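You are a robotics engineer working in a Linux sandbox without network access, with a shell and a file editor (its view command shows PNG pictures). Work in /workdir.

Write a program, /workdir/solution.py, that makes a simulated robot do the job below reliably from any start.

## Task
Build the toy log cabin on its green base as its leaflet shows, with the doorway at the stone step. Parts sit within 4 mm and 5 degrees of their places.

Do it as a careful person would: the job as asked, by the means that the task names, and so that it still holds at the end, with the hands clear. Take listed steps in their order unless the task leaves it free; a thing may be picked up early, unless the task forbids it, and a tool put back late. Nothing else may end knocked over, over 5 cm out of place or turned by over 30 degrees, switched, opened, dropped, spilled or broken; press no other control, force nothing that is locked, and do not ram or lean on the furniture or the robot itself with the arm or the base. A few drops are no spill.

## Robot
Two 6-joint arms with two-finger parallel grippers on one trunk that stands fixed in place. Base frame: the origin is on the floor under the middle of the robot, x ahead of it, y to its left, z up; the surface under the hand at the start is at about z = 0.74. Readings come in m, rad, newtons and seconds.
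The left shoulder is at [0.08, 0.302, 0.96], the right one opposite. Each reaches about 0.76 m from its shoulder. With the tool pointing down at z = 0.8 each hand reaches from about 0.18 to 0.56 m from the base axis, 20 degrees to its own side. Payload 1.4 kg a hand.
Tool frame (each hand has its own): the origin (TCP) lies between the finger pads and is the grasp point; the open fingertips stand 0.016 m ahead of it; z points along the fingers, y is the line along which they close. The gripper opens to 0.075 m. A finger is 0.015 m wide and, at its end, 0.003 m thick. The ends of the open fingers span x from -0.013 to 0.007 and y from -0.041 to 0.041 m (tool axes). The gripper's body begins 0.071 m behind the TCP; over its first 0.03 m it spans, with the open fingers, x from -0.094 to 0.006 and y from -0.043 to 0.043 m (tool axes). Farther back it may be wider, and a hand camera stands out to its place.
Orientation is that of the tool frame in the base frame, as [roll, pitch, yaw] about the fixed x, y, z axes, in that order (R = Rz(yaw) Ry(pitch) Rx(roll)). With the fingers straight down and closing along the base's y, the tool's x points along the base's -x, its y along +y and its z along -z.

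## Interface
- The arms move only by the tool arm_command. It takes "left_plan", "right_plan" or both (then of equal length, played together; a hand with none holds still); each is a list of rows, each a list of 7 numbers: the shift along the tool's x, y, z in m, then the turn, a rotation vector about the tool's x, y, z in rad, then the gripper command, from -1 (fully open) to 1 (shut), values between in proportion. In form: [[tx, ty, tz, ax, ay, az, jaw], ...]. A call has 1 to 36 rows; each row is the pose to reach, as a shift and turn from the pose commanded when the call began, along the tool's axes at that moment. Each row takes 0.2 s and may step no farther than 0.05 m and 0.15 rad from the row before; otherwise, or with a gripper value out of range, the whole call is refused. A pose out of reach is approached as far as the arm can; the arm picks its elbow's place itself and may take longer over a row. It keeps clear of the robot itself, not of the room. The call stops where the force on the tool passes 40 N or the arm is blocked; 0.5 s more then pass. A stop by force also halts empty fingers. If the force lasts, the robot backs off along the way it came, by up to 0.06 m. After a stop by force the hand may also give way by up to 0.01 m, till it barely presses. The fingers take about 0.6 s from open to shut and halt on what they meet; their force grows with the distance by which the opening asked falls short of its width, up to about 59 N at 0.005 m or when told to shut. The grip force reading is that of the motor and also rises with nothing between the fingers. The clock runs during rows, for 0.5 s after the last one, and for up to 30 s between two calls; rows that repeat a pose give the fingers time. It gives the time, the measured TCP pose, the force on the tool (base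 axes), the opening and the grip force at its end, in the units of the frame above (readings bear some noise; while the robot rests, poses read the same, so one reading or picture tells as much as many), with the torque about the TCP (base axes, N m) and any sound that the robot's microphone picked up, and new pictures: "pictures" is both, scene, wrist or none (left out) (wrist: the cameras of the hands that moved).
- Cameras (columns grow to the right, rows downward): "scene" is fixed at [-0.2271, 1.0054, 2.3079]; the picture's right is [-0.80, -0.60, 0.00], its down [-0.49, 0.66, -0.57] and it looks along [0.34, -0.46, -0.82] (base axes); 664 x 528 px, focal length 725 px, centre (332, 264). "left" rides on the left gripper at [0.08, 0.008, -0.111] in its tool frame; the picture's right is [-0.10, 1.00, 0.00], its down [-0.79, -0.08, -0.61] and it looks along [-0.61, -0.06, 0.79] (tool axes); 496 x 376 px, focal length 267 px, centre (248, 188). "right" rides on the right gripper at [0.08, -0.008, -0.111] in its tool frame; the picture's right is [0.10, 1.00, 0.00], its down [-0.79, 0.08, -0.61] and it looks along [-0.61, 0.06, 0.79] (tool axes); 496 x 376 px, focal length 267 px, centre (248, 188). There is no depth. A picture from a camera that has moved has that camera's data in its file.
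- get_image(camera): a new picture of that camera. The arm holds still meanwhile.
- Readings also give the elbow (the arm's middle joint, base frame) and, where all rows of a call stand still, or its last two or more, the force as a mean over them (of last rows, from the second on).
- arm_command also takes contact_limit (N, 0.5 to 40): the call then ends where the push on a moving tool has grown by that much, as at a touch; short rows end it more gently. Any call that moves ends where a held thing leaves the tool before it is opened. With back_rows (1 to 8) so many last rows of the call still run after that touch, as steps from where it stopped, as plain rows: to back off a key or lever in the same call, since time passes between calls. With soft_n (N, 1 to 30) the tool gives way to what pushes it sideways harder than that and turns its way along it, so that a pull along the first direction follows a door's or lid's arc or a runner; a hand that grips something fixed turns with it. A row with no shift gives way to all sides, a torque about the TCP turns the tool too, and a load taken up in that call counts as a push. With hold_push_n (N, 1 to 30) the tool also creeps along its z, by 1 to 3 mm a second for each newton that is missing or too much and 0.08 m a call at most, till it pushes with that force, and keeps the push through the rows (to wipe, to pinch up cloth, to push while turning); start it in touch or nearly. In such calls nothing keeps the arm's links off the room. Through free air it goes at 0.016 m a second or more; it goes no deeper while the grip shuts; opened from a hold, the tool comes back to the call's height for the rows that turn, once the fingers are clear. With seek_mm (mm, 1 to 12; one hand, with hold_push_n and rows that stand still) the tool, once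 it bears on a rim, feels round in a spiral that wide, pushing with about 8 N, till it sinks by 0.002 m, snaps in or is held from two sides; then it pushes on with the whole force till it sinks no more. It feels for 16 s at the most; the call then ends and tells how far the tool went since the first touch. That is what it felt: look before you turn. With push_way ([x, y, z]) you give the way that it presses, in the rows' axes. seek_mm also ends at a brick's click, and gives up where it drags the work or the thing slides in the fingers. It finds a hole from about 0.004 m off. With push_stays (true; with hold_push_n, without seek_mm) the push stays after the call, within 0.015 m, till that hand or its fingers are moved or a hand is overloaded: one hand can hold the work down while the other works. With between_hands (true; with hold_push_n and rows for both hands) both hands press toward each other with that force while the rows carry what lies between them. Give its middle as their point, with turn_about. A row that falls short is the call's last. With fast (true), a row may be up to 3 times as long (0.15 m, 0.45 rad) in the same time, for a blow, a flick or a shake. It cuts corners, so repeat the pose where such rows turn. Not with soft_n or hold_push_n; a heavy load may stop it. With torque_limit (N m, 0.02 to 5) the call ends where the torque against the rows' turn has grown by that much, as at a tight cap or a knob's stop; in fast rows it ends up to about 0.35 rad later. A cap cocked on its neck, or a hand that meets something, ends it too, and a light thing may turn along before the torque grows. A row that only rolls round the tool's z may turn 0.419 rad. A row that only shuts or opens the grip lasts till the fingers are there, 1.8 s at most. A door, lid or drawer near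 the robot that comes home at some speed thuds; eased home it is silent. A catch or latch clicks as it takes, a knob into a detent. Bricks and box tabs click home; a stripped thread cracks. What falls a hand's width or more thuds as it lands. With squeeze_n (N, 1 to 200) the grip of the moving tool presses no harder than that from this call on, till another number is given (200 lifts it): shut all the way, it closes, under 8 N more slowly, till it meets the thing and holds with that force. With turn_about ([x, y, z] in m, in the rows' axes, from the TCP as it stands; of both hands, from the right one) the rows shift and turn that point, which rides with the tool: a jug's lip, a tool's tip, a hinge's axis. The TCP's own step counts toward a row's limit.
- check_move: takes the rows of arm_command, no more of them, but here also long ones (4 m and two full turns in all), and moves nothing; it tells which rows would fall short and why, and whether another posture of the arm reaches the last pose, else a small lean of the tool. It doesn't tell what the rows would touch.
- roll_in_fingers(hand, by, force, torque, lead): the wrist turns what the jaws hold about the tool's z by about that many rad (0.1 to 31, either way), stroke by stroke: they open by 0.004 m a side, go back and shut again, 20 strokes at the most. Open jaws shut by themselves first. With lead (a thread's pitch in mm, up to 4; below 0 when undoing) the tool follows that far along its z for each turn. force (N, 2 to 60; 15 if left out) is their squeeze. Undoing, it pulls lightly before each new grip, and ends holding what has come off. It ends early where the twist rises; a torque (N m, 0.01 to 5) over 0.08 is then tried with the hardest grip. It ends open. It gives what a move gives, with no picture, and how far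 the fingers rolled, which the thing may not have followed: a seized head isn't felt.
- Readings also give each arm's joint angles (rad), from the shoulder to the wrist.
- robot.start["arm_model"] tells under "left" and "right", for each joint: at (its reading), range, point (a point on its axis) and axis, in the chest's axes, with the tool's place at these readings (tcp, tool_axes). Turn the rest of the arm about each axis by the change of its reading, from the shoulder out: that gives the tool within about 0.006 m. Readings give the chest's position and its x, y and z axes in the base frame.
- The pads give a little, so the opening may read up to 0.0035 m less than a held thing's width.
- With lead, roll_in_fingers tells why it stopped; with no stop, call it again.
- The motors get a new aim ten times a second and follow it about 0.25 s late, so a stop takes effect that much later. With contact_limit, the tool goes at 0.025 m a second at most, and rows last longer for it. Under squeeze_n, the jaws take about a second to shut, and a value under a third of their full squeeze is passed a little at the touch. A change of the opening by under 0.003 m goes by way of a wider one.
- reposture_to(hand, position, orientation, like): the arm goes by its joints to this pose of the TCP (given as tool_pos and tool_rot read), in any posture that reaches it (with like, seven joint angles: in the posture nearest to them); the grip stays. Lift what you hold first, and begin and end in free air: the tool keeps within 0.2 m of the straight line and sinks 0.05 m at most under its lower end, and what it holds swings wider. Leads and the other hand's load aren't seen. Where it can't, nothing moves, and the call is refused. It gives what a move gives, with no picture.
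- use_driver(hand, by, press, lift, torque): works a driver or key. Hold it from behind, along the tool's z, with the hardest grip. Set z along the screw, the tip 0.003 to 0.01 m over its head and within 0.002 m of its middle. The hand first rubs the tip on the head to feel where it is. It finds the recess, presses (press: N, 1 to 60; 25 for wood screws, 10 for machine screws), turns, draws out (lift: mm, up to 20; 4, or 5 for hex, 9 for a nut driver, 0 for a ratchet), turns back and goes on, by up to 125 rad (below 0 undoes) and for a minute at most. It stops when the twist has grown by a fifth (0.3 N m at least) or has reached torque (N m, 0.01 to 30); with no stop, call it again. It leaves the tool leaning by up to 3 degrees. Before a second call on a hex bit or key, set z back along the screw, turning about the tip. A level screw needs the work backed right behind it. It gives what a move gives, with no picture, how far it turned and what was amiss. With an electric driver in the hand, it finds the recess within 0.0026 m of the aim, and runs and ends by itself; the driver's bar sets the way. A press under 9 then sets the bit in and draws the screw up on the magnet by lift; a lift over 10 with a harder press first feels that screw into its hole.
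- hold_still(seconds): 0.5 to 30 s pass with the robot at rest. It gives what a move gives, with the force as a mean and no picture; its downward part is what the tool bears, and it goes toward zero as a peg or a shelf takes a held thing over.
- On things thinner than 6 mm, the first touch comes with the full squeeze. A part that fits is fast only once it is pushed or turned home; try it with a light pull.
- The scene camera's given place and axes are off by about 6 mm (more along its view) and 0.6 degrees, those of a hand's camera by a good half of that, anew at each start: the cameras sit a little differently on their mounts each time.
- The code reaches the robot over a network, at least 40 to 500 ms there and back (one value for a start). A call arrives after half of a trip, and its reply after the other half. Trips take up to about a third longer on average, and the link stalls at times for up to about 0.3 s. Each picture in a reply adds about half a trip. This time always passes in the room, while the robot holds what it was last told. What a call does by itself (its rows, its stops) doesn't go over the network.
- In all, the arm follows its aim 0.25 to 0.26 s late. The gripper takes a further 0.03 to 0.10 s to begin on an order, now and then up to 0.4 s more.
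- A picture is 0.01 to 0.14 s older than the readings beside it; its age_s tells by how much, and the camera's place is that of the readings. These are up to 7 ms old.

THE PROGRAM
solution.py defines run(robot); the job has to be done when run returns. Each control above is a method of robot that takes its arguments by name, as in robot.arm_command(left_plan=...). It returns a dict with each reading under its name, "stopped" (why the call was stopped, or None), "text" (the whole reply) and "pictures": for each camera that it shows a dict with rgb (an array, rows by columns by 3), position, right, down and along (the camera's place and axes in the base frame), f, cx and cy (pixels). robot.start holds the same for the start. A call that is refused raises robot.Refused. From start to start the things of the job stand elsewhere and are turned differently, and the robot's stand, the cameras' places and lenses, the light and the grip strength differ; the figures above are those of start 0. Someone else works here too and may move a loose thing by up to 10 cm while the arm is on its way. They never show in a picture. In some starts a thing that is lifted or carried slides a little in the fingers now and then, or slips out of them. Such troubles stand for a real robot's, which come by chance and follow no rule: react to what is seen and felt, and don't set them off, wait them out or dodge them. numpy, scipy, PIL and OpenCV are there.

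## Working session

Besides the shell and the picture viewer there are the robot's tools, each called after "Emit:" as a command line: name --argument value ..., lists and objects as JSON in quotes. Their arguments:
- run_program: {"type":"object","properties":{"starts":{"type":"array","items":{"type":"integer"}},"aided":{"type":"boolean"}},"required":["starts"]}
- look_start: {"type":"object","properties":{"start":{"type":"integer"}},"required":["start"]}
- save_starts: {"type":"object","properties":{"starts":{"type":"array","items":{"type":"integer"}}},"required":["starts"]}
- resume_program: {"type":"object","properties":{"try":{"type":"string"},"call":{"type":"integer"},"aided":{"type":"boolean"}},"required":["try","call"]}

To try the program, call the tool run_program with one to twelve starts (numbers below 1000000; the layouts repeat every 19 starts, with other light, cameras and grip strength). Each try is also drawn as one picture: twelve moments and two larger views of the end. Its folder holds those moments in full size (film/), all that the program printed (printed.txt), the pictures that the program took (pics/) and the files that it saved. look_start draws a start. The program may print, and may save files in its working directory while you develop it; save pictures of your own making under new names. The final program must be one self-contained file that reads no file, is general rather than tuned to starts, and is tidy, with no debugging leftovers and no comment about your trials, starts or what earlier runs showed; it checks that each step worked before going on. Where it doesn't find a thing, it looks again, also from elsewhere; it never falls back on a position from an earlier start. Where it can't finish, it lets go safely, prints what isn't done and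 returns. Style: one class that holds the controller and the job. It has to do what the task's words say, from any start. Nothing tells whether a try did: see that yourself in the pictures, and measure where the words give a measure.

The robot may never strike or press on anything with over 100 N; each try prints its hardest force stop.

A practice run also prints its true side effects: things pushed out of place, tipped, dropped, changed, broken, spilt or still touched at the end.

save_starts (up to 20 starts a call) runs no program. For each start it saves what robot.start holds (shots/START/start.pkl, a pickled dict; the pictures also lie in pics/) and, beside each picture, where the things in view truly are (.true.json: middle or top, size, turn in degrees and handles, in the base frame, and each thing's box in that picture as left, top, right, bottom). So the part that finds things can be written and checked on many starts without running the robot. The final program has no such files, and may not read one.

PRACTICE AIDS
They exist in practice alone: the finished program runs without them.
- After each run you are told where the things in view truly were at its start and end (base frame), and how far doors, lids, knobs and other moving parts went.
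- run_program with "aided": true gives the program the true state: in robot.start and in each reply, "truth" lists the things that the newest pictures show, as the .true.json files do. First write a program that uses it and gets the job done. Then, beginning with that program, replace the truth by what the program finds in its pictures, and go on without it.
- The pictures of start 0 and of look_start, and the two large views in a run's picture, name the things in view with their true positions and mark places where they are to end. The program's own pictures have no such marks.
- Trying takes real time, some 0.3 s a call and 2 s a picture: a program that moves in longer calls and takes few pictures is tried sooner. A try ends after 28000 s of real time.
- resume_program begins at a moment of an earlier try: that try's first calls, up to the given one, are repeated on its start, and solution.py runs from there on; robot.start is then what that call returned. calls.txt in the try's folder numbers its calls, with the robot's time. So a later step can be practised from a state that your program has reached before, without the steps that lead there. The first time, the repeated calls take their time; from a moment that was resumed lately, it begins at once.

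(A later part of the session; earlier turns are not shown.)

```bash
cd /workdir && cat src/c_arms.py src/d_job.py
```

```text
# The arms. Their readings list seven joints, of which six move.

JOINTS = [0, 1, 3, 4, 5, 6]
DOWN = turned('y', 180)
STRIDE, CREEP = 0.042, 0.009
LEAST_BEND, TRAVEL_BEND = 0.55, 0.8
SHOULDER = np.eye(6)[1]
SIGHT = np.linspace((70, 0, -95, 5), (20, 0, -20, 5), 4) * MM
SAG = np.array([1, 4, 3, 0, 0, 0]) * 1e-3
PLAY = np.array([2, 3, 0.5, 6, 5, 13]) * 1e-3
DRIFT = np.array([3, 3, 4, 6, 6, 7]) * 1e-3
ARM_ERRORS = np.r_[[0.04] * 6, [1e-4, 0.02, 0.02, 0.04, 0.04, 1e-4], PLAY / 3 + 1e-3, DRIFT]


def squared_up(columns, position):
    left, _, right = np.linalg.svd(columns)
    result = pose(position)
    result[:3, :3] = left @ right
    return result


def arm_chain(start, name):
    model = start['arm_model'][name]
    chest = squared_up(np.transpose(start['chest axes']), start['chest position'])
    at, limits, points, axes = (np.array(model[key])[JOINTS] for key in ('at', 'range', 'point', 'axis'))
    points, axes = carry(chest, points), unit(axes @ chest[:3, :3].T)
    screws = np.zeros((6, 4, 4))
    screws[:, :3, :3], screws[:, :3, 3] = skew(axes), np.cross(points, axes)
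    return Record(at=at, limits=limits + [0.1, -0.1], points=points, axes=axes, screws=screws,
                  tool=chest @ squared_up(np.transpose(model['tool_axes']), model['tcp']))


def camera_mount(side):
    return squared_up([[-0.0977 * side, -0.7865, -0.6098], [0.9952, -0.0772 * side, -0.0599 * side],
                       [0, -0.6128, 0.7903]], [0.0804, 0.0077 * side, -0.1103])


def forward(chain, angles):
    """The tool's pose, its twist for each joint's turn (as columns), and a point on each joint."""
    turn = (angles - chain.at)[..., None, None]
    turns = np.eye(4) + np.sin(turn) * chain.screws + (1 - np.cos(turn)) * (chain.screws @ chain.screws)
    links = np.stack(list(accumulate(np.moveaxis(turns, -3, 0), np.matmul)), -3)
    tool = links[..., -1, :, :] @ chain.tool
    points = carry(links, chain.points[:, None])[..., 0, :]
    axes = (links[..., :3, :3] @ chain.axes[..., None])[..., 0]
    shifts = np.cross(axes, tool[..., None, :3, 3] - points)
    twists = np.concatenate([shifts @ tool[..., :3, :3], axes @ tool[..., :3, :3]], -1)
    return tool, np.swapaxes(twists, -1, -2), points


def joint_limits(chain, bend=LEAST_BEND):
    """The lowest and highest angles to use. With its elbow nearly straight an arm swings."""
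    return np.maximum(chain.limits[:, 0], [-9, -9, bend, -9, -9, -9]), chain.limits[:, 1]


def inverse(chain, goals, bend):
    """The joint angles that come nearest to each tool pose, and whether they reach it."""
    layout, goals = goals.shape[:-2], goals.reshape(-1, 4, 4)
    low, high = joint_limits(chain, bend)
    way = goals[:, :2, 3] - chain.points[0, :2]
    angles = np.tile([0, 0.7, 1.4, 0.8, 1.57, 0], (len(goals), 1))
    angles[:, 0] = np.arctan2(way[:, 1], way[:, 0]) * chain.axes[0, 2]
    weights = np.array([1, 1, 1, 0.3, 0.3, 0.3])
    busy, misses = np.arange(len(goals)), np.zeros((len(goals), 6))
    for _ in range(24):
        tool, twists, _ = forward(chain, angles[busy])
        misses[busy] = twist_to(tool, goals[busy]) * weights
        rows, miss = np.swapaxes(twists, 1, 2) * weights, misses[busy, :, None]
        rows *= np.where((rows @ miss)[..., 0] > 0, angles[busy] < high, angles[busy] > low)[..., None]
        step = np.linalg.solve(rows @ np.swapaxes(rows, 1, 2) + 2e-4 * np.eye(6), rows @ miss)[..., 0]
        size = abs(step).max(1)
        angles[busy] = np.clip(angles[busy] + step / np.maximum(1, size[:, None] / 0.4), low, high)
        busy = busy[size > 1e-4]
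    return angles.reshape(*layout, 6), norm(misses, axis=1).reshape(layout) < 0.3 * MM


def joint_readings(chain, reply, name):
    """An arm's joint angles, refined by the finer reading of its tool's pose."""
    angles = np.array(reply[name + '_joint angles'])[JOINTS]
    roll, pitch, yaw = pose(turn=np.diag(reply[name + '_tool_rot']))
    tool, twists, _ = forward(chain, angles)
    miss = twist_to(tool, pose(reply[name + '_tool_pos']) @ yaw @ pitch @ roll)
    rows = twists.T * [60, 60, 60, 1.5, 1.5, 1.5]
    return angles + np.linalg.solve(rows @ twists + np.eye(6), rows @ miss)


def dead_band(chain, angles):
    """How far a command has to lead each joint to move it. Friction grows with the load."""
    points = forward(chain, angles)[2][:, :2]
    return np.r_[5, 62 * norm(points[4] - points[1:3], axis=1), 17.5, 15.5, 13.5] * 1e-3


def jitter(angles):
    """How far each joint is apt to miss a small move."""
    return np.array([2.3, 6, 14 / min(angles[2], 1.6) ** 2, 3.5, 2.2, 2]) * 1e-3


def joint_steps(chain, start, end, step):
    """Joint angles from start to end, so close that the tool steps no farther than a row may."""
    speeds = forward(chain, np.linspace(start, end, 5))[1] @ (end - start)
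    rows = max(norm(speeds[:, :3], axis=1).max() / step, norm(speeds[:, 3:], axis=1).max() / 0.14,
               abs(end - start)[2] / (0.14 * start[2] * end[2]))
    return list(np.linspace(start, end, int(rows + 0.99) + 1)[1:])


def error_terms(chain, angles, lag):
    """How each joint's offset, sag, backlash and drift add to its reading."""
    tool, twists, _ = forward(chain, angles)
    return np.hstack([np.eye(6), np.diag(tool[2, :3] @ twists[:3]), -np.diag(lag), np.eye(6)])


def hand_pose(position, yaw, lean=0, roll=0):
    """A tool pose; at zero angles it points down with its camera toward -x. It leans toward +x."""
    return pose(position) @ turned('z', yaw) @ turned('x', roll) @ turned('y', -np.asarray(lean)) @ DOWN


def carry_balls(frames, balls):
    """Like carry, for balls (x, y, z, radius)."""
    points = carry(frames, balls[..., :3])
    return np.concatenate([points, np.broadcast_to(balls[..., 3:], (*points.shape[:-1], 1))], -1)


def part_balls(solid):
    """Points spread over the box round a part, as balls of no size."""
    x, y, z = zip(solid.low, solid.high)
    return np.array([(*point, 0) for point in product(np.linspace(*x, 9), np.linspace(*y, 3), z)])


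def room_between(clouds, obstacles):
    """For several clouds of balls, the gap between each ball and the nearest (shape, pose)."""
    gaps = np.full(clouds.shape[:2], 0.05)
    low, high = (clouds[..., :3] - clouds[..., 3:]).min(1), (clouds[..., :3] + clouds[..., 3:]).max(1)
    for solid, place in obstacles:
        corners = carry(place, solid.corners)
        near = ((corners.max(0) + 0.03 > low) & (corners.min(0) - 0.03 < high)).all(1)
        local = carry(inv(place), clouds[near, :, :3])
        for hull in solid.hulls:
            gaps[near] = np.minimum(gaps[near], -depth_in(hull, local) - clouds[near, :, 3])
    return gaps


# The room. The table is mapped in small square cells.

CELL = 0.005
CELL_X, CELL_Y = np.arange(0.13, 0.9, CELL), np.arange(-0.66, 0.66, CELL)
CELLS = np.array([(x, y, TABLE_Z) for x in CELL_X for y in CELL_Y])
IN_REACH = (np.hypot(CELLS[:, 0] - 0.06, abs(CELLS[:, 1]) - 0.28) < 0.76) & (CELLS[:, 0] > 0.17)


def level(place, height):
    """The upright pose at this height that is nearest to a given one."""
    return pose((*place[:2, 3], height), (0, 0, np.arctan2(place[1, 0], place[0, 0])))


def levelling(place):
    """Turns a twist from the axes of a pose into those of the upright pose nearest to it."""
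    return adjoint(inv(level(place, place[2, 3])) @ place)


def leaflet_place(table):
    """Finds the leaflet's front edge in a map that is above zero where the table shows."""
    table = np.sign(table).reshape(len(CELL_X), -1).astype(np.float32)
    offsets = np.stack(np.mgrid[-56:57, -56:57, :1], -1)[:, :, 0] * CELL
    guesses = []
    for yaw in range(-30, 31, 2):
        x, y, _ = np.moveaxis(offsets @ turned('z', yaw)[:3, :3], -1, 0)
        pattern = np.where((x > 0) & (abs(y) < 0.21), -1, 1) * (abs(x) < 0.03) * (abs(y) < 0.25)
        scores = cv2.filter2D(table, -1, pattern.astype(np.float32), borderType=cv2.BORDER_CONSTANT).ravel()
        scores *= (CELLS[:, 0] > 0.45) & (abs(CELLS[:, 1]) < 0.3)
        guesses.append((scores.max() / abs(pattern).sum(), pose(CELLS[scores.argmax()]) @ turned('z', yaw)))
    return max(guesses, key=lambda guess: guess[0])


# The cabin, in the steps of its leaflet. Its frame is that of the base, with the stone step at -y.

KINDS = ['long log', 'medium log', 'short log', 'gable', 'ridge beam', 'roof panel', 'chimney']


def new_seat(step, kind, position, yaw=0, slope=0):
    """A place in the cabin. A part bears on others at its bearings, with some slack.

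    It comes down in stages, each with three heights over the seat: where it is lined up,
    where it has to be right over the seat to pass a rim, and how far down it then has to get.
    """
    notch, snug = [(8.5, 3, 1.2)], (0.5, 0.5)
    bearings, stages, slack = {
        'long log': ([(-55, 0, -4.75), (55, 0, -4.75)], notch, snug),
        'medium log': ([(-40, 0, -4.75), (40, 0, -4.75)], notch, snug),
        'short log': ([(0, 0, -4.75)], notch, snug),
        'gable': ([(-40, 0, 4), (40, 0, 4)], notch, (1.5, 0.5)),
        'ridge beam': ([(-55, 0, 3.8), (55, 0, 3.8)], [(17.5, 10.3, 8.2), (6.5, 3.3, 1.2)], (0.3, 0)),
        'roof panel': ([(-55, 0, 0), (55, 0, 0)], [(14, 3, 1.5)], (1.5, 0)),
        'chimney': ([(0, 0, 0)], [(15.5, 11.7, 9.2), (4, 1, 1.5)], (0, 0))}[kind]
    return Record(step=step, kind=kind, bearings=np.array(bearings) * MM, stages=np.array(stages) * MM,
                  slack=np.array([*slack, 0.3]) * MM,
                  place=pose(np.array(position) * MM) @ turned('z', yaw) @ turned('x', slope))


def cabin_seats():
    seats = []
    for step, z in ((2, 32.1), (4, 51.9)):
        seats += [new_seat(step, 'long log', (0, 40, z))]
        seats += [new_seat(step, 'short log', (x, -40, z)) for x in both(55)]
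        seats += [new_seat(step + 1, 'medium log', (x, 0, z + 9.9), 90) for x in both(55)]
    seats += [new_seat(6, 'long log', (0, y, 71.7)) for y in both(40)]
    seats += [new_seat(7, 'gable', (x, 0, 72.3), 90) for x in both(55)]
    seats += [new_seat(8, 'ridge beam', (0, 0, 107.5))]
    seats += [new_seat(9, 'roof panel', (0, side * 37.1, 104.5), 0, -side * 30) for side in both(1)]
    return seats + [new_seat(10, 'chimney', (0, 0, 128.9))]


SEATS = cabin_seats()

# How well a held part is lined up before it is lowered.
FINE = {'long log': spread(0.7, 0.7, 2, 3, 0.8, 0.45), 'medium log': spread(0.7, 0.7, 2, 3, 1, 0.6),
        'short log': spread(0.8, 0.8, 2, 3, 2, 1.5), 'gable': spread(0.7, 0.6, 2, 1.5, 1, 0.5),
        'ridge beam': spread(0.7, 0.35, 2, 2, 0.8, 0.25), 'roof panel': spread(0.7, 0.9, 2.5, 1.5, 0.8, 0.6),
        'chimney': spread(0.4, 0.4, 2, 2, 2, 2)}

# How far a seated part may shift when it is let go or knocked, and when a part above it is pushed.
KNOCK, JOLT = spread(1.2, 1.2, 2, 2, 1.5, 1.5), spread(0.4, 0.5, 0.05, 0.3, 0.05, 0.25)

# Grips. For each hold: its middle (x, y), the height of the fingertips, the hand's yaw in the
# part's frame, the width between the pads, and how much less good it is than the best.

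OPEN = 0.075
SQUEEZE = 30
LEANS = (-30, -20, -10, 0, 10, 20, 30, 40, 45, 50, 55)
HOLDS = {
    'long log': [(x, 0, -7.3, 0, 21, cost) for x, cost in ((-12, 0), (-30, 0.5), (15, 1.5), (-70, 4), (70, 5))],
    'medium log': [(x, 0, -7.3, 0, 21, cost) for x, cost in ((-3, 0), (-18, 0.3), (15, 1), (-57, 4), (57, 5))],
    'short log': [(0, 0, -7.3, 90, 54, 0), (-20, 0, -7.3, 0, 21, 1), (0, 0, -7.3, 0, 21, 1),
                  (20, 0, -7.3, 0, 21, 1.5)],
    'gable': [(-14, 0, 18, 0, 17.8, 0), (-32, 0, 12, 0, 17.8, 0.5), (15, 0, 18, 0, 17.8, 1.5),
              (-10, 0, 34, 0, 17.8, 2), (-65, 0, 5, 0, 17.8, 4), (60, 0, 5, 0, 17.8, 5)],
    'ridge beam': [(-14, 0, 5, 0, 12, 0), (-30, 0, 5, 0, 12, 0.5), (15, 0, 5, 0, 12, 1.5),
                   (0, 0, 22.5, 90, 6.5, 2), (-72, 0, 4, 0, 12, 4), (-74, 0, 12, 0, 12, 5)],
    'roof panel': [(0, 0, 5, 90, 5.4, 0), (0, -15, 5, 90, 5.4, 0.7), (0, -26, 5, 90, 5.4, 3),
                   *[(x, y, 5, 90, 5.4, (abs(x) - y) / 20) for x in (-76, -38, 38, 76) for y in (0, -26)],
                   (-20, 0, -3.5, 0, 66.5, 2), (-55, 0, -3.5, 0, 66.5, 3)],
    'chimney': [(0, 0, 17, 0, 26, 0), (-7, 0, 21, 0, 26, 4)]}


def way_out(hands):
    """The steepest way up between the planes of a hand's pads."""
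    across = hands[..., :3, 1]
    return unit(UP - across * across[..., 2:])


@lru_cache
def grips_for(kind):
    """All ways to hold a part, as poses of the tool in the part's frame.

    The hand may lean, or roll round a log. It may also enter askew or rolled, so that the closing
    fingers swing or tip the part into line. With much lean its camera sees a seat only at a glance.
    """
    grips, height, steepest = [], SHAPES[kind].high[2] / MM, 40 if kind == 'roof panel' else 25
    for x, y, tips, yaw, width, cost in HOLDS[kind]:
        middle, rise = np.array([x, y, 0]) * MM, height - tips
        rounded = kind.endswith('log') and yaw == 0
        rolls = (8, 16, 24) if rounded else (16,) if abs(x) > 50 and width < 30 and yaw == 0 else ()
        slants = [(0, askew) for askew in (0, -30, -15, 15, 30)] + [(side * roll, 0) for roll in rolls for side in both(1)]
        for lean, (roll, askew) in product(LEANS, slants):
            tip = 0 if rounded else roll
            span = width / np.cos(askew * DEG) + (2.6 * rise + 12) * np.tan(abs(askew) * DEG) + abs(tip)
            if span > 68:
                continue
            opening = min(OPEN, round((span + 16 - abs(roll) * 0.35) / 2) * 2 * MM)
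            tool = hand_pose((0, 0, 0), yaw, lean, roll)
            tool[:3, 3] = middle - carry(tool, np.array([[-1, 0, 10]]) * MM)[0]
            balls = hand_balls(opening)
            lowest = carry(tool, balls[balls[:, 3] == 0, :3])[:, 2].min()
            tool[:3, 3] += way_out(tool) * ((tips - abs(roll) / 20) * MM - lowest) / way_out(tool)[2]
            entry = pose(middle) @ turned('z', askew) @ pose(-middle) @ tool
            grips.append(Record(tool=turned('x', -tip) @ tool, entry=entry, rise=rise * MM, width=width * MM,
                                least=max(width / 2, width - 5) * MM, opening=opening, rounded=rounded,
                                swings=bool(askew or tip), glance=(max(lean - steepest, 0) / 10) ** 2,
                                label=(x, y, yaw, lean, roll, askew),  # DEV
                                cost=cost + ((lean - 5) / 28) ** 2 + (roll / 10) ** 2 + abs(askew + tip) / 5))
    return grips


def grip_values(kind, name):
    return np.array([getattr(grip, name) for grip in grips_for(kind)])


def cheapest_of(moves):
    return min((move for move in moves if np.isfinite(move.cost)), key=lambda move: move.cost, default=None)
```

```bash
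cd /workdir && cat src/e_class.py src/f_look.py
```

```text
class GiveUp(Exception):
    """The job cannot be carried on."""


class Slipped(Exception):
    """A part has left the fingers."""


class CabinBuilder:
    """What is known of the arms and the parts, the means to move and look, and the job itself."""

    def __init__(self, robot):
        self.robot = robot
        self.mean, self.cov = np.zeros(0), np.zeros((0, 0))
        self.arms = [self.new_arm('left', 1), self.new_arm('right', -1)]
        self.base, self.parts, self.seats = None, [], SEATS
        self.interest, self.table = 1.0 * IN_REACH, np.zeros(len(CELLS))
        self.fixtures = [(SHAPES['robot'], np.eye(4)), (SHAPES['unseen'], pose((0.5, 0, TABLE_Z)))]
        self.sides = np.array([-0.44, 0.56])
        self.setbacks = Counter()
        self.random = np.random.default_rng(0)

    # The filter. A frame hangs on its parent by an anchor pose and a small, uncertain twist.

    def new_slot(self, sigma):
        slot = slice(len(self.mean), len(self.mean) + len(sigma))
        self.mean, self.cov = np.pad(self.mean, (0, len(sigma))), np.pad(self.cov, (0, len(sigma)))
        self.cov[slot, slot] = np.diag(sigma ** 2)
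        return slot

    def new_frame(self, parent, anchor, sigma, **more):
        return Record(parent=parent, anchor=anchor, slot=self.new_slot(sigma), **more)

    def new_arm(self, name, side):
        start = self.robot.start
        chain = arm_chain(start, name)
        angles = joint_readings(chain, start, name)
        arm = Record(name=name, side=side, chain=chain, angles=angles, command=angles,
                     lag=np.zeros(6), push=np.zeros((2, 6)), opening=OPEN, width=start[name + '_width'],
                     held=None, parked=False, views=None, cast=colour_cast(start['pictures'][name]),
                     parent=self.new_frame(None, np.eye(4), spread(6, 6, 6, 0.4, 0.4, 0.4)),
                     slot=self.new_slot(ARM_ERRORS))
        arm.hand = self.new_frame(arm, np.eye(4), spread(1.5, 1.5, 1.5, 0.5, 0.5, 0.5), kind='hand')
        arm.camera = self.new_frame(arm.hand, camera_mount(side), spread(2.5, 2.5, 4.5, 0.35, 0.35, 0.35))
        return arm

    def errors(self, arm, angles, lag):
        """What has to be added to an arm's joint readings, and the terms that make it up."""
        terms = error_terms(arm.chain, angles, lag)
        return terms @ self.mean[arm.slot] - PLAY * lag, terms

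    def true_angles(self, arm):
        return arm.angles + self.errors(arm, arm.angles, arm.lag)[0]

    def local(self, frame):
        return moved(frame.anchor, self.mean[frame.slot])

    def locate(self, frame):
        """A frame's pose in the room, and how its twist depends on the filter's state."""
        if frame is None:
            return np.eye(4), np.zeros((6, len(self.mean)))
        if hasattr(frame, 'chain'):
            errors, terms = self.errors(frame, frame.angles, frame.lag)
            local, twists, _ = forward(frame.chain, frame.angles + errors)
            own = twists @ terms
        else:
            local, own = self.local(frame), np.eye(6)
        place, effect = self.locate(frame.parent)
        effect = adjoint(inv(local)) @ effect
        effect[:, frame.slot] += own
        return place @ local, effect

    def place(self, frame):
        return self.locate(frame)[0]

    def relate(self, viewer, frames):
        """The poses of frames as seen from another, and how their twists depend on the state."""
        origin, by_viewer = self.locate(viewer)
        places, effects = zip(*map(self.locate, frames))
        places = inv(origin) @ np.array(places)
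        return places, np.vstack([effect - adjoint(inv(place)) @ by_viewer
                                  for place, effect in zip(places, effects)])

    def loosen(self, frame, sigma):
        self.cov[frame.slot, frame.slot] += np.diag(sigma ** 2)

    def reset(self, frame, parent, anchor, sigma):
        frame.parent, frame.anchor = parent, anchor
        self.mean[frame.slot] = self.cov[frame.slot] = self.cov[:, frame.slot] = 0
        self.loosen(frame, sigma)

    def hand_over(self, frame, parent):
        """Hangs a frame on another parent and keeps all that is known of it."""
        places, effect = self.relate(parent, [frame])
        change = np.eye(len(self.mean))
        change[frame.slot] = effect
        frame.parent, frame.anchor = parent, places[0]
        self.mean[frame.slot] = 0
        self.cov = change @ self.cov @ change.T

    def gain(self, effect, information):
        return self.cov @ effect.T @ inv(np.eye(len(effect)) + information @ effect @ self.cov @ effect.T)

    def assume(self, viewer, frame, place, sigma):
        """Takes in that a frame has this pose as seen from another."""
        places, effect = self.relate(viewer, [frame])
        gain = self.gain(effect, np.diag(sigma ** -2)) * sigma ** -2
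        self.mean = self.mean + gain @ twist_to(places[0], place)
        self.cov = self.cov - gain @ effect @ self.cov

    # Looking.

    def match(self, view, arm, bodies, trust, reaches, prior):
        """Fits the state to a picture's edges. Gives each body's support and edges found, and the covariance."""
        solids = [body.solid for body in bodies]
        places, effect = self.relate(arm.camera, bodies)
        for reach in reaches:
            edges = visible_edges(view, solids, places)
            start = edge_motion(view, edges, places)[0]
            offsets, clear = find_edges(view, edges, start, reach)
            for _ in range(3):
                pixels, slopes = edge_motion(view, edges, places)
                miss = offsets - ((pixels - start) * edges.normals).sum(1)
                weight = clear * trust[edges.body] * (edges.coloured | (reach < 5))
                weight = weight / (1 + (2 * miss / reach) ** 2) ** 2
                weight /= (1 + np.bincount(edges.body, weight)[edges.body] / 60) * (reach / 2) ** 2
                information, pull = normal_equations(edges, slopes, miss, weight, len(bodies))
                gain = self.gain(effect, information)
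                self.mean = prior + gain @ (pull + information @ effect @ (self.mean - prior))
                places, effect = self.relate(arm.camera, bodies)
        found = (clear > 0) & (abs(miss) < 1.3)
        cov = self.cov - gain @ information @ effect @ self.cov
        self.shown = Record(edges=edges, pixels=pixels, miss=miss, clear=clear, found=found)  # DEV
        return Record(support=np.array([support(edges, slopes, found, i) for i in range(len(bodies))]),
                      found=np.bincount(edges.body, found, len(bodies)), cov=(cov + cov.T) / 2)

    def outline(self, view, arm, body):
        return silhouette(view, body.solid, inv(self.place(arm.camera)) @ self.place(body))

    def view_from(self, arm, picture):
        """A picture made ready for use. The robot's trunk and the hand hide some of it."""
        view, arm.hand.solid = make_view(picture, arm.cast), hand_shape(round(arm.width, 4))
        view.blocked = behind_robot(view, self.place(arm.camera))
        view.hidden = grown(view.blocked | self.outline(view, arm, arm.hand), 4)
        view.hidden[250:] = True
        return view

    def fit_fingers(self, arm, picture):
        view = self.view_from(arm, picture)
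        self.cov = self.match(view, arm, [arm.hand], np.ones(1), (24, 16, 10, 6, 3, 2), self.mean).cov

    def observe(self, arm, picture, focus=None):
        """Brings all that is known into line with a picture; the part in focus gets more care."""
        view = self.view_from(arm, picture)
        if self.base is None and not self.find_base(view, arm):
            return
        self.cov[arm.slot, arm.slot][-6:, -6:] += np.diag(DRIFT / 5) ** 2
        if arm.held:
            self.refresh(arm.held)
        areas = {part: (self.outline(view, arm, part) & ~view.hidden).sum() for part in self.things()}
        bodies = [arm.hand] + [part for part in areas if areas[part] > 40]
        trust = np.array([arm.held is None] + [True] * (len(bodies) - 1), float)
        prior = self.mean
        landmark = max((part for part in areas if part.parent is None), key=areas.get)
        if areas[landmark] > 300:
            self.take_hint(view, arm, landmark)
        fit = self.match(view, arm, bodies, trust, (10, 6, 3, 2), prior)
        absent = np.array([0] + [self.absence(view, arm, body) for body in bodies[1:]])
        self.note('fit', [(b.kind, round(q, 2), round(a, 2)) for b, q, a in zip(bodies, fit.support, absent)])  # DEV
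        least = np.array([(0.3 if body is focus else 0.5) * (body in self.loose()) for body in bodies])
        cabin = np.array([self.base in (body, body.parent) for body in bodies])
        astray = areas[self.base] > 4000 and fit.support[cabin].max() < 0.25
        gone = ((absent > 0.2) & (fit.support < 0.7)) | (fit.support < least) | (cabin & astray)
        if gone.any():
            self.mean, trust = prior, trust * ~gone
            fit = self.match(view, arm, bodies, trust, (10, 6, 3, 2), prior)
        self.cov = fit.cov
        for body, share, found, lack in zip(bodies, fit.support, fit.found, absent):
            there = lack < 0.2 or share > 0.7
            body.support, body.found = share * there, found * there
        if astray:
            self.refit(view, arm, bodies, trust, self.base)
        self.base.lost = astray and self.base.support < 0.25
        if focus in bodies and focus.support < focus.expected:
            self.refit(view, arm, bodies, trust, focus)
            focus.expected = np.clip(focus.support - 0.1, 0.25, 0.7)
        for part in self.loose():
            if part in bodies and part.support < 0.7 and self.absence(view, arm, part) > 0.2:
                self.forget(part)
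        if arm.held is None:
            self.discover(view, arm)

    def refresh(self, part):
        """Each picture shows a held part alike, so only a clear shift is kept from the last one."""
        shift = self.mean[part.slot]
        self.reset(part, part.parent, moved(part.anchor, shift - np.clip(shift, -part.play, part.play)), part.play)

    def forget(self, part):
        """Strikes a part off the list, and makes the table round its last place worth a look."""
        self.note('forget', part.kind)  # DEV
        self.parts.remove(part)
        self.rouse(0.1 + 2 * (norm(CELLS[:, :2] - self.place(part)[:2, 3], axis=1) < 0.15))

    def rouse(self, interest):
        self.interest += interest * IN_REACH
        for arm in self.arms:
            arm.views = None

    def loose(self, kind=None):
        return [part for part in self.parts if part.parent is None and kind in (None, part.kind)]

    def things(self):
        return [self.base, *self.parts] if self.base else []

    def absence(self, view, arm, body):
        """The share of a body's outline in which the ground shows."""
        labels = view.labels[grown(self.outline(view, arm, body), -1) & ~view.hidden]
        return ((labels == TABLE) | ((labels == GREEN) & (body is not self.base))).sum() / (len(labels) + 30)

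    def shift_by_colour(self, view, arm, body, steps):
        """The place in the camera's frame, near the known one, where a body covers its colour best."""
        others = [self.outline(view, arm, part) for part in self.parts if part is not body]
        worth = colour_worth(view, body.solid.colour, np.any([view.hidden, *others], 0))
        return climb(view, worth, body.solid.bulk, self.relate(arm.camera, [body])[0][0], steps)[1]

    def take_hint(self, view, arm, body):
        """Where the camera's place is too unsure for edges, starts from a body's patch of colour."""
        (place,), effect = self.relate(arm.camera, [body])
        doubt = effect @ self.cov @ effect.T
        if np.sqrt(np.trace(doubt[:3, :3])) * view.focal / norm(place[:3, 3]) < 6:
            return
        steps = np.diag(spread(8, 8, 6, 2, 2, 3))[range(6) if body is self.base else [0, 1]]
        found = self.shift_by_colour(view, arm, body, steps)
        sigma = spread(2, 2, 2, 1.5, 1.5, 1) if body is self.base else spread(2, 2, 9, 9, 9, 9)
        miss, cov = twist_to(place, found), self.cov
        if miss @ inv(doubt + np.diag(sigma ** 2)) @ miss < 36:
            self.assume(arm.camera, body, found, sigma)
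        self.cov = cov

    def refit(self, view, arm, bodies, trust, part):
        """Fits a part afresh from several starts, and keeps the best fit if it is clearly better."""
        index = bodies.index(part)
        trust = np.where(np.arange(len(bodies)) == index, 1, trust)
        ways = [0, 1, 5]
        if part is self.base:
            sigma = spread(16, 16, 0.1, 0.05, 0.05, 6)
        elif part is arm.held:
            sigma, ways = np.where(part.sliding, 4, 2) * part.play, np.flatnonzero(part.sliding)
        else:
            sigma = spread(4, 2, 4, 4, 6, 3) if part.parent else spread(5, 5, 0.2, 1, 0.2, 5)
        found = self.shift_by_colour(view, arm, part, np.diag(sigma)[ways])
        now = self.local(part)
        starts = [inv(self.place(part.parent)) @ self.place(arm.camera) @ found, now]
        starts += [now @ pose((x * MM, 0, z * MM)) for x, z in ((-5, 0), (5, 0), (0, 5), (-14, 0), (14, 0))]
        mean, cov = self.mean, self.cov
        best = (max(part.support + 0.1, 0.35), mean, cov, part.anchor)
        for count, start in enumerate(starts[:7 if part.parent else 4]):
            if best[0] > 0.85 or (count > 2 and part.support > 0.6):
                break
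            self.mean, self.cov = mean.copy(), cov.copy()
            self.reset(part, part.parent, start, sigma)
            fit = self.match(view, arm, bodies, trust, (6, 3, 2), self.mean)
            self.note('refit', part.kind, round(fit.support[index], 2), fit.found[index], part.found, twist_to(now, self.local(part)) / UNIT)  # DEV
            if fit.support[index] > best[0] and fit.found[index] > 0.95 * part.found and self.absence(view, arm, part) < 0.25:
                part.support, part.found = fit.support[index], fit.found[index]
                best = (part.support, self.mean, fit.cov, start)
        _, self.mean, self.cov, part.anchor = best

    def find_base(self, view, arm):
        if ((view.labels == GREEN) & ~view.hidden).sum() < 8000:
            return False
        camera = self.place(arm.camera)
        misfit, place = recognise_base(view, camera, view.hidden)
        self.note('base', round(misfit, 2))  # DEV
        step = silhouette(view, shape(SHAPES['base'].pieces[1:2]), place)
        if misfit < 0.15 and (step & ~view.hidden & (view.labels > GREEN)).sum() > max(200, 0.6 * step.sum()):
            self.base = self.new_frame(None, level(camera @ place, TABLE_Z), spread(40, 40, 0.1, 0.05, 0.05, 10),
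                                       kind='base', solid=SHAPES['base'], support=1, lost=False)
        return self.base is not None

    def discover(self, view, arm):
        """Adds the loose parts that show whole and are not known well, and maps the free table."""
        sure = [part for part in self.things() if part is self.base or part.parent or part.support > 0.8]
        known = grown(np.any([self.outline(view, arm, part) for part in sure], 0), 3)
        cut = view.hidden.copy()
        cut[[0, -1]] = cut[:, [0, -1]] = True
        camera, ground_shows = self.place(arm.camera), known | (view.labels == TABLE)
        odd = np.zeros_like(cut)
        for colours, kinds in (([WOOD, BROWN, RED], KINDS[:-1]), ([GREY], KINDS[-1:])):
            patches = grown(grown(np.isin(view.labels, colours) & ~known & ~view.hidden, -1), 1)
            blobs = cv2.connectedComponents(patches.astype(np.uint8))[1]
            for index in np.flatnonzero(np.bincount(blobs.ravel())[1:] > 120) + 1:
                blob = blobs == index
                ring = grown(blob, 5) & ~grown(blob, 2) & ~cut
                if not ring.any() or ground_shows[ring].mean() < 0.7:
                    continue
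                corners = ground(view, camera, np.argwhere(blob)[::20, ::-1], TABLE_Z)
                if norm(corners - camera[:3, 3], axis=1).max() < 2.4 * (camera[2, 3] - TABLE_Z):
                    odd |= blob & (GREY not in colours and norm(np.ptp(corners, axis=0)) < 0.25)
                    if not (grown(blob, 3) & cut).any():
                        self.add_part(view, arm, *recognise(view, camera, blob, known, kinds))
        known = grown(np.any([self.outline(view, arm, part) for part in self.things()], 0), 4)
        self.map_table(view, camera, cut, known, grown(odd & ~known, -3))

    def add_part(self, view, arm, score, kind, place):
        """Takes a guess for a part if its edges bear it out better than those of a part known there."""
        if score < 0.7:
            return
        mean, cov = self.mean, self.cov
        part = self.new_frame(None, place, spread(8, 8, 0.2, 1, 0.2, 8), kind=kind, solid=SHAPES[kind],
                              seat=None, seated=False, handy=False, moves=0, failures=defaultdict(float))
        fit = self.match(view, arm, [arm.hand, part], np.arange(2), (5, 3, 2), self.mean)
        part.support, self.cov = fit.support[1], fit.cov
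        middle = np.array([[(*place[:3, 3], 0)]])
        rivals = [other for other in self.loose() if room_between(middle, [(other.solid, self.place(other))]) < 0.003]
        self.note('new', kind, round(score, 2), round(part.support, 2), len(rivals))  # DEV
        if part.support < max([0.7] + [other.support + 0.05 for other in rivals]):
            self.mean, self.cov = mean, cov
        elif [other.kind for other in rivals] == [kind]:
            same = rivals[0]
            turns = part.solid.symmetries
            turn = turns[np.trace(inv(self.place(same)) @ self.place(part) @ turns, axis1=1, axis2=2).argmax()]
            self.reset(same, part, turn, np.zeros(6))
            self.hand_over(same, None)
            same.support, self.mean, self.cov = part.support, self.mean[:-6], self.cov[:-6, :-6]
        else:
            self.parts = [other for other in self.parts if other not in rivals] + [part]

    def map_table(self, view, camera, cut, known, odd):
        """Notes where the table shows. Round odd patches, which no known part explains, interest grows."""
        points = carry(inv(camera), CELLS)
        x, y = np.clip(project(view, points), 0, view.size - 1).astype(int).T
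        seen = ~cut[y, x] & (norm(points, axis=1) < 2.5 * (camera[2, 3] - TABLE_Z))
        self.table += np.where(view.labels[y, x] == TABLE, 1, -0.3 * ~known[y, x]) * seen
        round_odd = grown((seen & odd[y, x]).reshape(len(CELL_X), -1), 7).ravel()
        self.interest = np.where(round_odd, 3, self.interest * np.where(seen, 0.08, 1))
```

```bash
cd /workdir && cat src/g_move.py src/h_survey.py
```

```text
    # Moving. Paths are planned in true joint angles.

    def solve(self, arm, hands, bend=LEAST_BEND):
        """The true joint angles that bring the hand to these poses, and whether they do."""
        return inverse(arm.chain, inv(self.local(arm.parent)) @ hands @ inv(self.local(arm.hand)), bend)

    def hand_at(self, arm, angles):
        return self.local(arm.parent) @ forward(arm.chain, angles)[0] @ self.local(arm.hand)

    def reading_for(self, arm, angles, lag):
        return angles - self.errors(arm, angles - self.errors(arm, angles, lag)[0], lag)[0]

    def take_readings(self, arm, angles):
        turn, arm.angles = angles - arm.angles, angles
        arm.lag = np.clip(arm.lag + turn / PLAY, -1, 1)
        kept, drift = np.exp(-norm(turn) / 0.4), slice(arm.slot.stop - 6, arm.slot.stop)
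        self.mean[drift] *= kept
        self.cov[drift] *= kept
        self.cov[:, drift] *= kept
        self.cov[drift, drift] += np.diag(DRIFT ** 2) * (1 - kept ** 2)

    def send(self, arm, commands, opening=None, **options):
        """Plays joint commands as rows; a new opening comes with the last. Gives the last reply.

        Rows count from the pose last commanded. A call that is cut short leaves that pose unknown,
        so it is then set anew; a stop also takes the other hand's command back to where that hand is.
        """
        for first in range(0, len(commands), 36):
            tools = forward(arm.chain, np.array([arm.command, *commands[first:first + 36]]))[0]
            rows = np.c_[twist_to(tools[0], tools[1:]), np.full(len(tools) - 1, 1 - 2 * arm.opening / OPEN)]
            last = first + 36 >= len(commands)
            if last and opening is not None:
                arm.opening, rows[-1, 6] = opening, 1 - 2 * opening / OPEN
            reply = self.robot.arm_command(**{arm.name + '_plan': rows.tolist()}, **(options if last else {}))
            arm.command = commands[first:first + 36][-1]
            if reply['stopped'] or 'out of reach' in reply['text']:
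                self.note('STOP', reply['stopped'], [l for l in reply['text'].split('\n') if 'reach' in l])  # DEV
                return {**self.reanchor(arm, reply), 'stopped': reply['stopped'] or 'out of reach'}
        return reply

    def reanchor(self, arm, reply):
        for each in self.arms if reply['stopped'] else [arm]:
            each.command = joint_readings(each.chain, reply, each.name)
        with suppress(self.robot.Refused):
            reply = self.robot.reposture_to(hand=arm.name, position=reply[arm.name + '_tool_pos'],
                                            orientation=reply[arm.name + '_tool_rot'],
                                            like=reply[arm.name + '_joint angles'])
        return reply

    def read(self, reply):
        for arm in self.arms:
            arm.width = reply[arm.name + '_width']
            self.take_readings(arm, joint_readings(arm.chain, reply, arm.name))

    def drive(self, arm, path, step=STRIDE, look=True, focus=None, free=True):
        """Moves through joint angles, making up for friction and backlash, and then looks.

        Joints that are to stay get a command in the middle of their dead band, where they don't creep.
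        """
        commands, corners = [arm.command], []
        here, lag, way = self.true_angles(arm), arm.lag, np.zeros(6)
        for there in path:
            way = np.where(abs(there - here) > 1e-4, np.sign(there - here), way)
            lag = np.where(way, way, lag)
            lead = way * (dead_band(arm.chain, there) + np.where(way > 0, *arm.push)) - SAG
            if step < STRIDE:
                commands += joint_steps(arm.chain, commands[-1], self.reading_for(arm, here, lag) + lead, STRIDE)
            corners.append(self.reading_for(arm, there, lag))
            commands += joint_steps(arm.chain, commands[-1], corners[-1] + lead, step)
            here = there
        rest = max(2 - len(commands), min(1 + look * (1 + (here[2] < TRAVEL_BEND)), len(commands) // 4))
        reply = self.send(arm, commands[1:] + commands[-1:] * rest, **({'pictures': 'wrist'} if look else {}))
        for corner in corners[:-1] if not reply['stopped'] else ():
            self.take_readings(arm, corner)
        self.read(reply)
        miss = (arm.angles - corners[-1]) * abs(way)
        self.note('drive', len(commands) - 1 + rest, way.astype(int), miss * 1000, reply['stopped'] or '')  # DEV
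        if step == STRIDE or reply['stopped']:
            arm.push = arm.push / 2
        elif free:
            arm.push = np.clip(arm.push - 0.5 * miss * way * np.array([way > 0, way < 0]), -0.005, 0.01)
        if arm.held and (arm.width < arm.held.grip.least - MM or 'left the tool' in (reply['stopped'] or '')):
            raise Slipped
        if look:
            pictures = reply.get('pictures') or self.robot.get_image(camera=arm.name)['pictures']
            self.observe(arm, pictures[arm.name], focus)
        return not reply['stopped']

    def relax(self, arm, **options):
        self.drive(arm, [self.true_angles(arm)], CREEP, **options)

    def set_fingers(self, arm, opening):
        slack = joint_steps(arm.chain, arm.command, arm.angles - SAG, STRIDE) or [arm.command]
        self.read(self.send(arm, slack + slack[-1:], opening, squeeze_n=SQUEEZE))

    def joint_twists(self, arm, frame):
        """A frame's twist for each joint's turn, as columns."""
        return adjoint(inv(self.place(frame)) @ self.place(arm)) @ forward(arm.chain, self.true_angles(arm))[1]

    def nudge(self, arm, frame, goal, gauge, caution):
        """Brings a frame nearer to a goal, by those joints that do more good than their jitter harms."""
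        in_tool = inv(self.place(arm)) @ self.place(frame)
        used = np.array(list(product((0, 1), repeat=6)))[:, None]
        there = np.tile(self.true_angles(arm), (len(used), 1))
        low, high = joint_limits(arm.chain)
        for _ in range(2):
            tools, twists, _ = forward(arm.chain, there)
            miss = gauge @ twist_to(self.local(arm.parent) @ tools @ in_tool, goal)[..., None]
            effects = gauge @ adjoint(inv(in_tool)) @ twists * used
            rows = np.swapaxes(effects, 1, 2)
            turns = np.linalg.solve(rows @ effects + 100 * np.eye(6), rows @ miss)
            turns = np.clip(there + turns[..., 0], low - 0.025, high + 0.025) - there
            there = there + turns
        left = miss - effects @ turns[..., None]
        best = ((left ** 2).sum((1, 2)) + caution * ((effects * jitter(there[0])) ** 2).sum((1, 2))).argmin()
        return best > 0 and self.drive(arm, [there[best]], CREEP, look=False)

    def misfit(self, frame, goal, gauge):
        """How far a frame is from a goal. A gauge turns a twist into shares of what is allowed."""
        self.note('miss', twist_to(self.place(frame), goal) / UNIT, (gauge @ twist_to(self.place(frame), goal)))  # DEV
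        return abs(gauge @ twist_to(self.place(frame), goal)).max()

    def settle(self, arm, frame, goal, gauge, tries):
        """Nudges a frame to a goal by the arm's readings alone. Says whether the arm has moved."""
        for done in range(tries):
            if self.misfit(frame, goal, gauge) < 1 + done / 15:
                return done > 0
            if not self.nudge(arm, frame, goal, gauge, 0.25 if done < tries - 2 else 1):
                return done > 0
        return True

    def steer(self, arm, frame, goal, gauge, focus):
        """Settles and looks till a frame is seen at its goal, which is asked for anew after each look.

        Gives the misfit that is left.
        """
        for done in range(3):
            if self.misfit(frame, goal(), gauge) < 1.2 + done / 8 or self.apart(frame, goal()):
                break
            if not self.settle(arm, frame, goal(), gauge, 7):
                break
            self.relax(arm, focus=focus)
        return self.misfit(frame, goal(), gauge)

    def apart(self, frame, goal):
        """Whether a frame is too far from a goal to be nudged there."""
        return (abs(twist_to(self.place(frame), goal)) > spread(40, 40, 40, 20, 20, 20)).any()

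    def hand_cloud(self, arm, opening):
        """The balls that stand for a hand and what it holds."""
        held = [carry_balls(self.local(arm.held), part_balls(arm.held.solid))] if arm.held else []
        return np.vstack([hand_balls(round(opening, 3)), *held])

    def obstacles(self, skip=None, seat=None):
        """What stands on the table now, or what will stand there when a seat's turn has come."""
        things = [part for part in self.things() if part is not skip and part.parent in (None, self.base)]
        built = []
        if seat:
            turn = self.seats.index(seat)
            wanted = [later.kind for later in self.seats[turn + 1:]] + ['base']
            things = [part for part in things if part.kind in wanted and part.parent is None]
            built = [(SHAPES[done.kind], self.place(self.base) @ done.place) for done in self.seats[:turn]]
        return [(part.solid, self.place(part)) for part in things] + built

    def room(self, arm, angles, opening, obstacles, loaded=True):
        """How much room an arm has at each of these postures; the fingers may come closest."""
        hands, wrist = self.hand_at(arm, angles), forward(arm.chain, angles)[2][..., 3:5, :]
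        wrist = np.concatenate([carry(self.local(arm.parent), wrist), np.full((len(angles), 2, 1), 0.05)], -1)
        cloud = self.hand_cloud(arm, opening) if loaded else hand_balls(opening)
        balls = np.concatenate([carry_balls(hands, cloud), wrist], 1)
        gaps = np.minimum(room_between(balls, obstacles), room_between(balls, self.fixtures) - 0.004)
        y, z, radius = np.moveaxis(balls[..., 1:], -1, 0)
        gaps = np.minimum(gaps, np.minimum(y - self.sides[0], self.sides[1] - y) - radius)
        gaps = np.minimum(gaps, np.minimum(y * arm.side + 0.27, z - TABLE_Z + 0.02 * (radius == 0)) - radius)
        return (gaps - 0.006 * (radius > 0)).min(1)

    def has_room(self, arm, hand, skip=None):
        """Whether a hand pose is in reach and clear of all but one part."""
        angles = self.solve(arm, hand[None])[0]
        return (norm(twist_to(self.hand_at(arm, angles[0]), hand)[:3]) < 0.004
                and self.room(arm, angles, max(arm.opening, arm.width), self.obstacles(skip))[0] > -0.002)

    def route(self, arm, hand):
        """The lowest path to a hand pose that keeps well over all that stands on the table."""
        opening, obstacles = max(arm.opening, arm.width), self.obstacles()
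        goal = self.solve(arm, hand)[0]
        ends = self.hand_at(arm, np.array([self.true_angles(arm), goal]))
        x, y, z, radius = np.moveaxis(carry_balls(ends, self.hand_cloud(arm, opening)), -1, 0)
        near = norm(ends[0, :2, 3] - ends[1, :2, 3]) < 0.03 and norm(twist_to(*ends)[3:]) < 0.3
        floor = ends[:, 2, 3].max() if near else TABLE_Z + 0.064 + (ends[:, 2, 3] - z.min(1)).max()
        _, side, top = SHAPES['robot'].high
        under = (z - radius < top) & (abs(y) - radius < side)
        ends[:, 0, 3] += np.maximum(0, (SHAPES['robot'].high[0] + 0.015 + radius - x) * under).max(1)
        bend = LEAST_BEND if near else TRAVEL_BEND
        routes = []
        for pull, height in product((0, 0.06, 0.14), floor + np.arange(0, 0.17, 0.02)):
            tops = ends.copy()
            tops[:, 2, 3] = np.maximum(ends[:, 2, 3], height)
            vias = self.hand_at(arm, np.linspace(*self.solve(arm, tops, bend)[0], 4))
            vias[:, 2, 3] = np.linspace(*tops[:, 2, 3], 4)
            vias[:, 0, 3] -= np.clip(vias[:, 0, 3] - 0.42, 0, pull)
            path = self.solve(arm, np.concatenate([tops[:1], vias, tops[1:]]), bend)[0]
            rooms = self.room(arm, np.linspace(path[:-1], path[1:], 7).reshape(-1, 6), opening, obstacles)
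            routes.append((np.maximum((0.008 if near else 0.016) - rooms, 0).sum(), path))
            if routes[-1][0] == 0:
                break
        first, last = self.solve(arm, ends)[0]
        path = np.vstack([first, min(routes, key=lambda route: route[0])[1], last, goal])
        self.note('travel', len(routes), round(min(route[0] for route in routes) * 1000))  # DEV
        for i in reversed(range(len(path) - 1)):
            path[i] = np.where(abs(path[i] - path[i + 1]) < 0.01, path[i + 1], path[i])
        return path

    def travel(self, arm, hand, **options):
        """Takes a hand to a pose, with the other one out of the way. After a stop it tries once more, slowly."""
        for other in self.arms:
            if other is not arm and not other.parked:
                self.park(other)
        arm.parked = False
        return any(self.drive(arm, self.route(arm, hand), step, **options) for step in (STRIDE, STRIDE / 2))

    def park(self, arm):
        for height in (0.96, 1.02):
            hand = hand_pose((0.26, arm.side * 0.36, height), 10 * arm.side)
            arm.parked = arm.parked or self.drive(arm, self.route(arm, hand), look=False)
        if not arm.parked:
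            raise GiveUp(f'the {arm.name} arm is stuck')

    # Finding the parts.

    def best_view(self, interest):
        """The arm and hand pose whose picture would show most of the cells of interest."""
        cells = np.arange(len(CELLS)).reshape(len(CELL_X), -1)[::4, ::4].ravel()
        x, y, yaw, lean = np.array(list(product((0.25, 0.33, 0.41, 0.49), np.arange(-0.06, 0.5, 0.08),
                                                range(-90, 91, 30), (-10, 5, 20, 35)))).T
        views = []
        for arm in self.arms:
            hands = hand_pose(np.c_[x, y * arm.side, 0.955 + lean * MM], yaw * arm.side, lean)
            if arm.views is None:
                angles, reached = self.solve(arm, hands)
                arm.views = 1.0 * (reached & (self.room(arm, angles, OPEN, self.obstacles()) > 0.02))
            usable = np.flatnonzero(arm.views)
            hands = hands[usable]
            points = carry(inv(hands @ self.local(arm.camera)), CELLS[cells])
            right, down = np.moveaxis(points[..., :2] / np.maximum(points[..., 2:], 0.01), -1, 0)
            worth = np.clip((0.85 - abs(right)) * 5, 0, 1) * np.clip((0.27 - abs(down + 0.39)) * 8, 0, 1)
            scores = worth * np.clip((0.55 - norm(points, axis=-1)) * 6, 0, 1) @ interest[cells]
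            scores *= (0.8 if arm.parked else 1) * (1 - 0.3 * norm(hands[:, :3, 3] - self.place(arm.hand)[:3, 3], axis=1))
            scores *= arm.views[usable]
            views.append((scores.max(), arm, hands[scores.argmax()], usable[scores.argmax()]))
        score, arm, hand, best = max(views, key=lambda view: view[0])
        arm.views[(np.hypot(x - x[best], y - y[best]) < 0.09) & (yaw == yaw[best])] *= 0.5
        return score, arm, hand

    def look_at(self, arm, point, yaw, lean, distance, focus=None):
        """Looks at a point from a given side, if there is room for that."""
        hand = hand_pose((0, 0, 0), yaw * arm.side, lean)
        hand[:3, 3] = point - carry(hand @ self.local(arm.camera), np.array([[0, -0.3, 0.95]]) * distance)[0]
        hand[2, 3] = max(hand[2, 3], point[2] + 0.1)
        angles = self.solve(arm, hand)[0]
        if self.room(arm, angles[None], OPEN, self.obstacles())[0] > 0.015:
            arm.opening = OPEN
            self.travel(arm, self.hand_at(arm, angles), focus=focus)

    def search(self, enough=np.inf):
        """Looks where there is most to see, till all parts are known and no view is worth enough."""
        for _ in range(30):
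            kinds = [part.kind for part in self.parts]
            missing = any(kinds.count(kind) < sum(seat.kind == kind for seat in SEATS) for kind in KINDS)
            if not missing and enough == np.inf:
                return
            score, arm, hand = self.best_view(self.interest)
            self.note('survey', round(score), len(kinds))  # DEV
            if score < (1 if missing else enough):
                return
            arm.opening = OPEN
            self.travel(arm, hand)

    def survey(self):
        """Looks round till the base, the leaflet and all parts are known."""
        for arm in self.arms:
            self.fit_fingers(arm, self.robot.start['pictures'][arm.name])
        spots = [(0.41, 0.02), (0.5, -0.05), (0.32, 0.05), (0.42, -0.12), (0.45, 0.15)]
        for arm, yaw, spot in product(self.arms, (-10, -70), spots):
            if self.base is None:
                self.look_at(arm, np.array([*spot, TABLE_Z]), yaw, 10, 0.35)
        if self.base is None:
            raise GiveUp('the base was not found')
        for arm in sorted(self.arms, key=lambda arm: arm.parked):
            for side in ((-80, 5, 0.28), (15, 15, 0.28)):
                self.look_at(arm, self.place(self.base)[:3, 3] + 0.02 * UP, *side)
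        self.search(40)
        self.map_room()
        self.seats = sorted(SEATS, key=lambda seat: (seat.step, -(self.place(self.base) @ seat.place)[0, 3]))

    def map_room(self):
        """Takes the leaflet's place and the table's sides from the map."""
        score, place = leaflet_place(self.table)
        if score > 0.4:
            self.fixtures[1] = (SHAPES['leaflet'], place)
        free = (self.table > 0).reshape(len(CELL_X), -1).sum(0) > 20
        self.sides = CELL_Y[free][[0, -1]]
        self.note('room', round(score, 2), place[:2, 3], round(np.arctan2(place[1, 0], place[0, 0]) / DEG), self.sides)  # DEV
```

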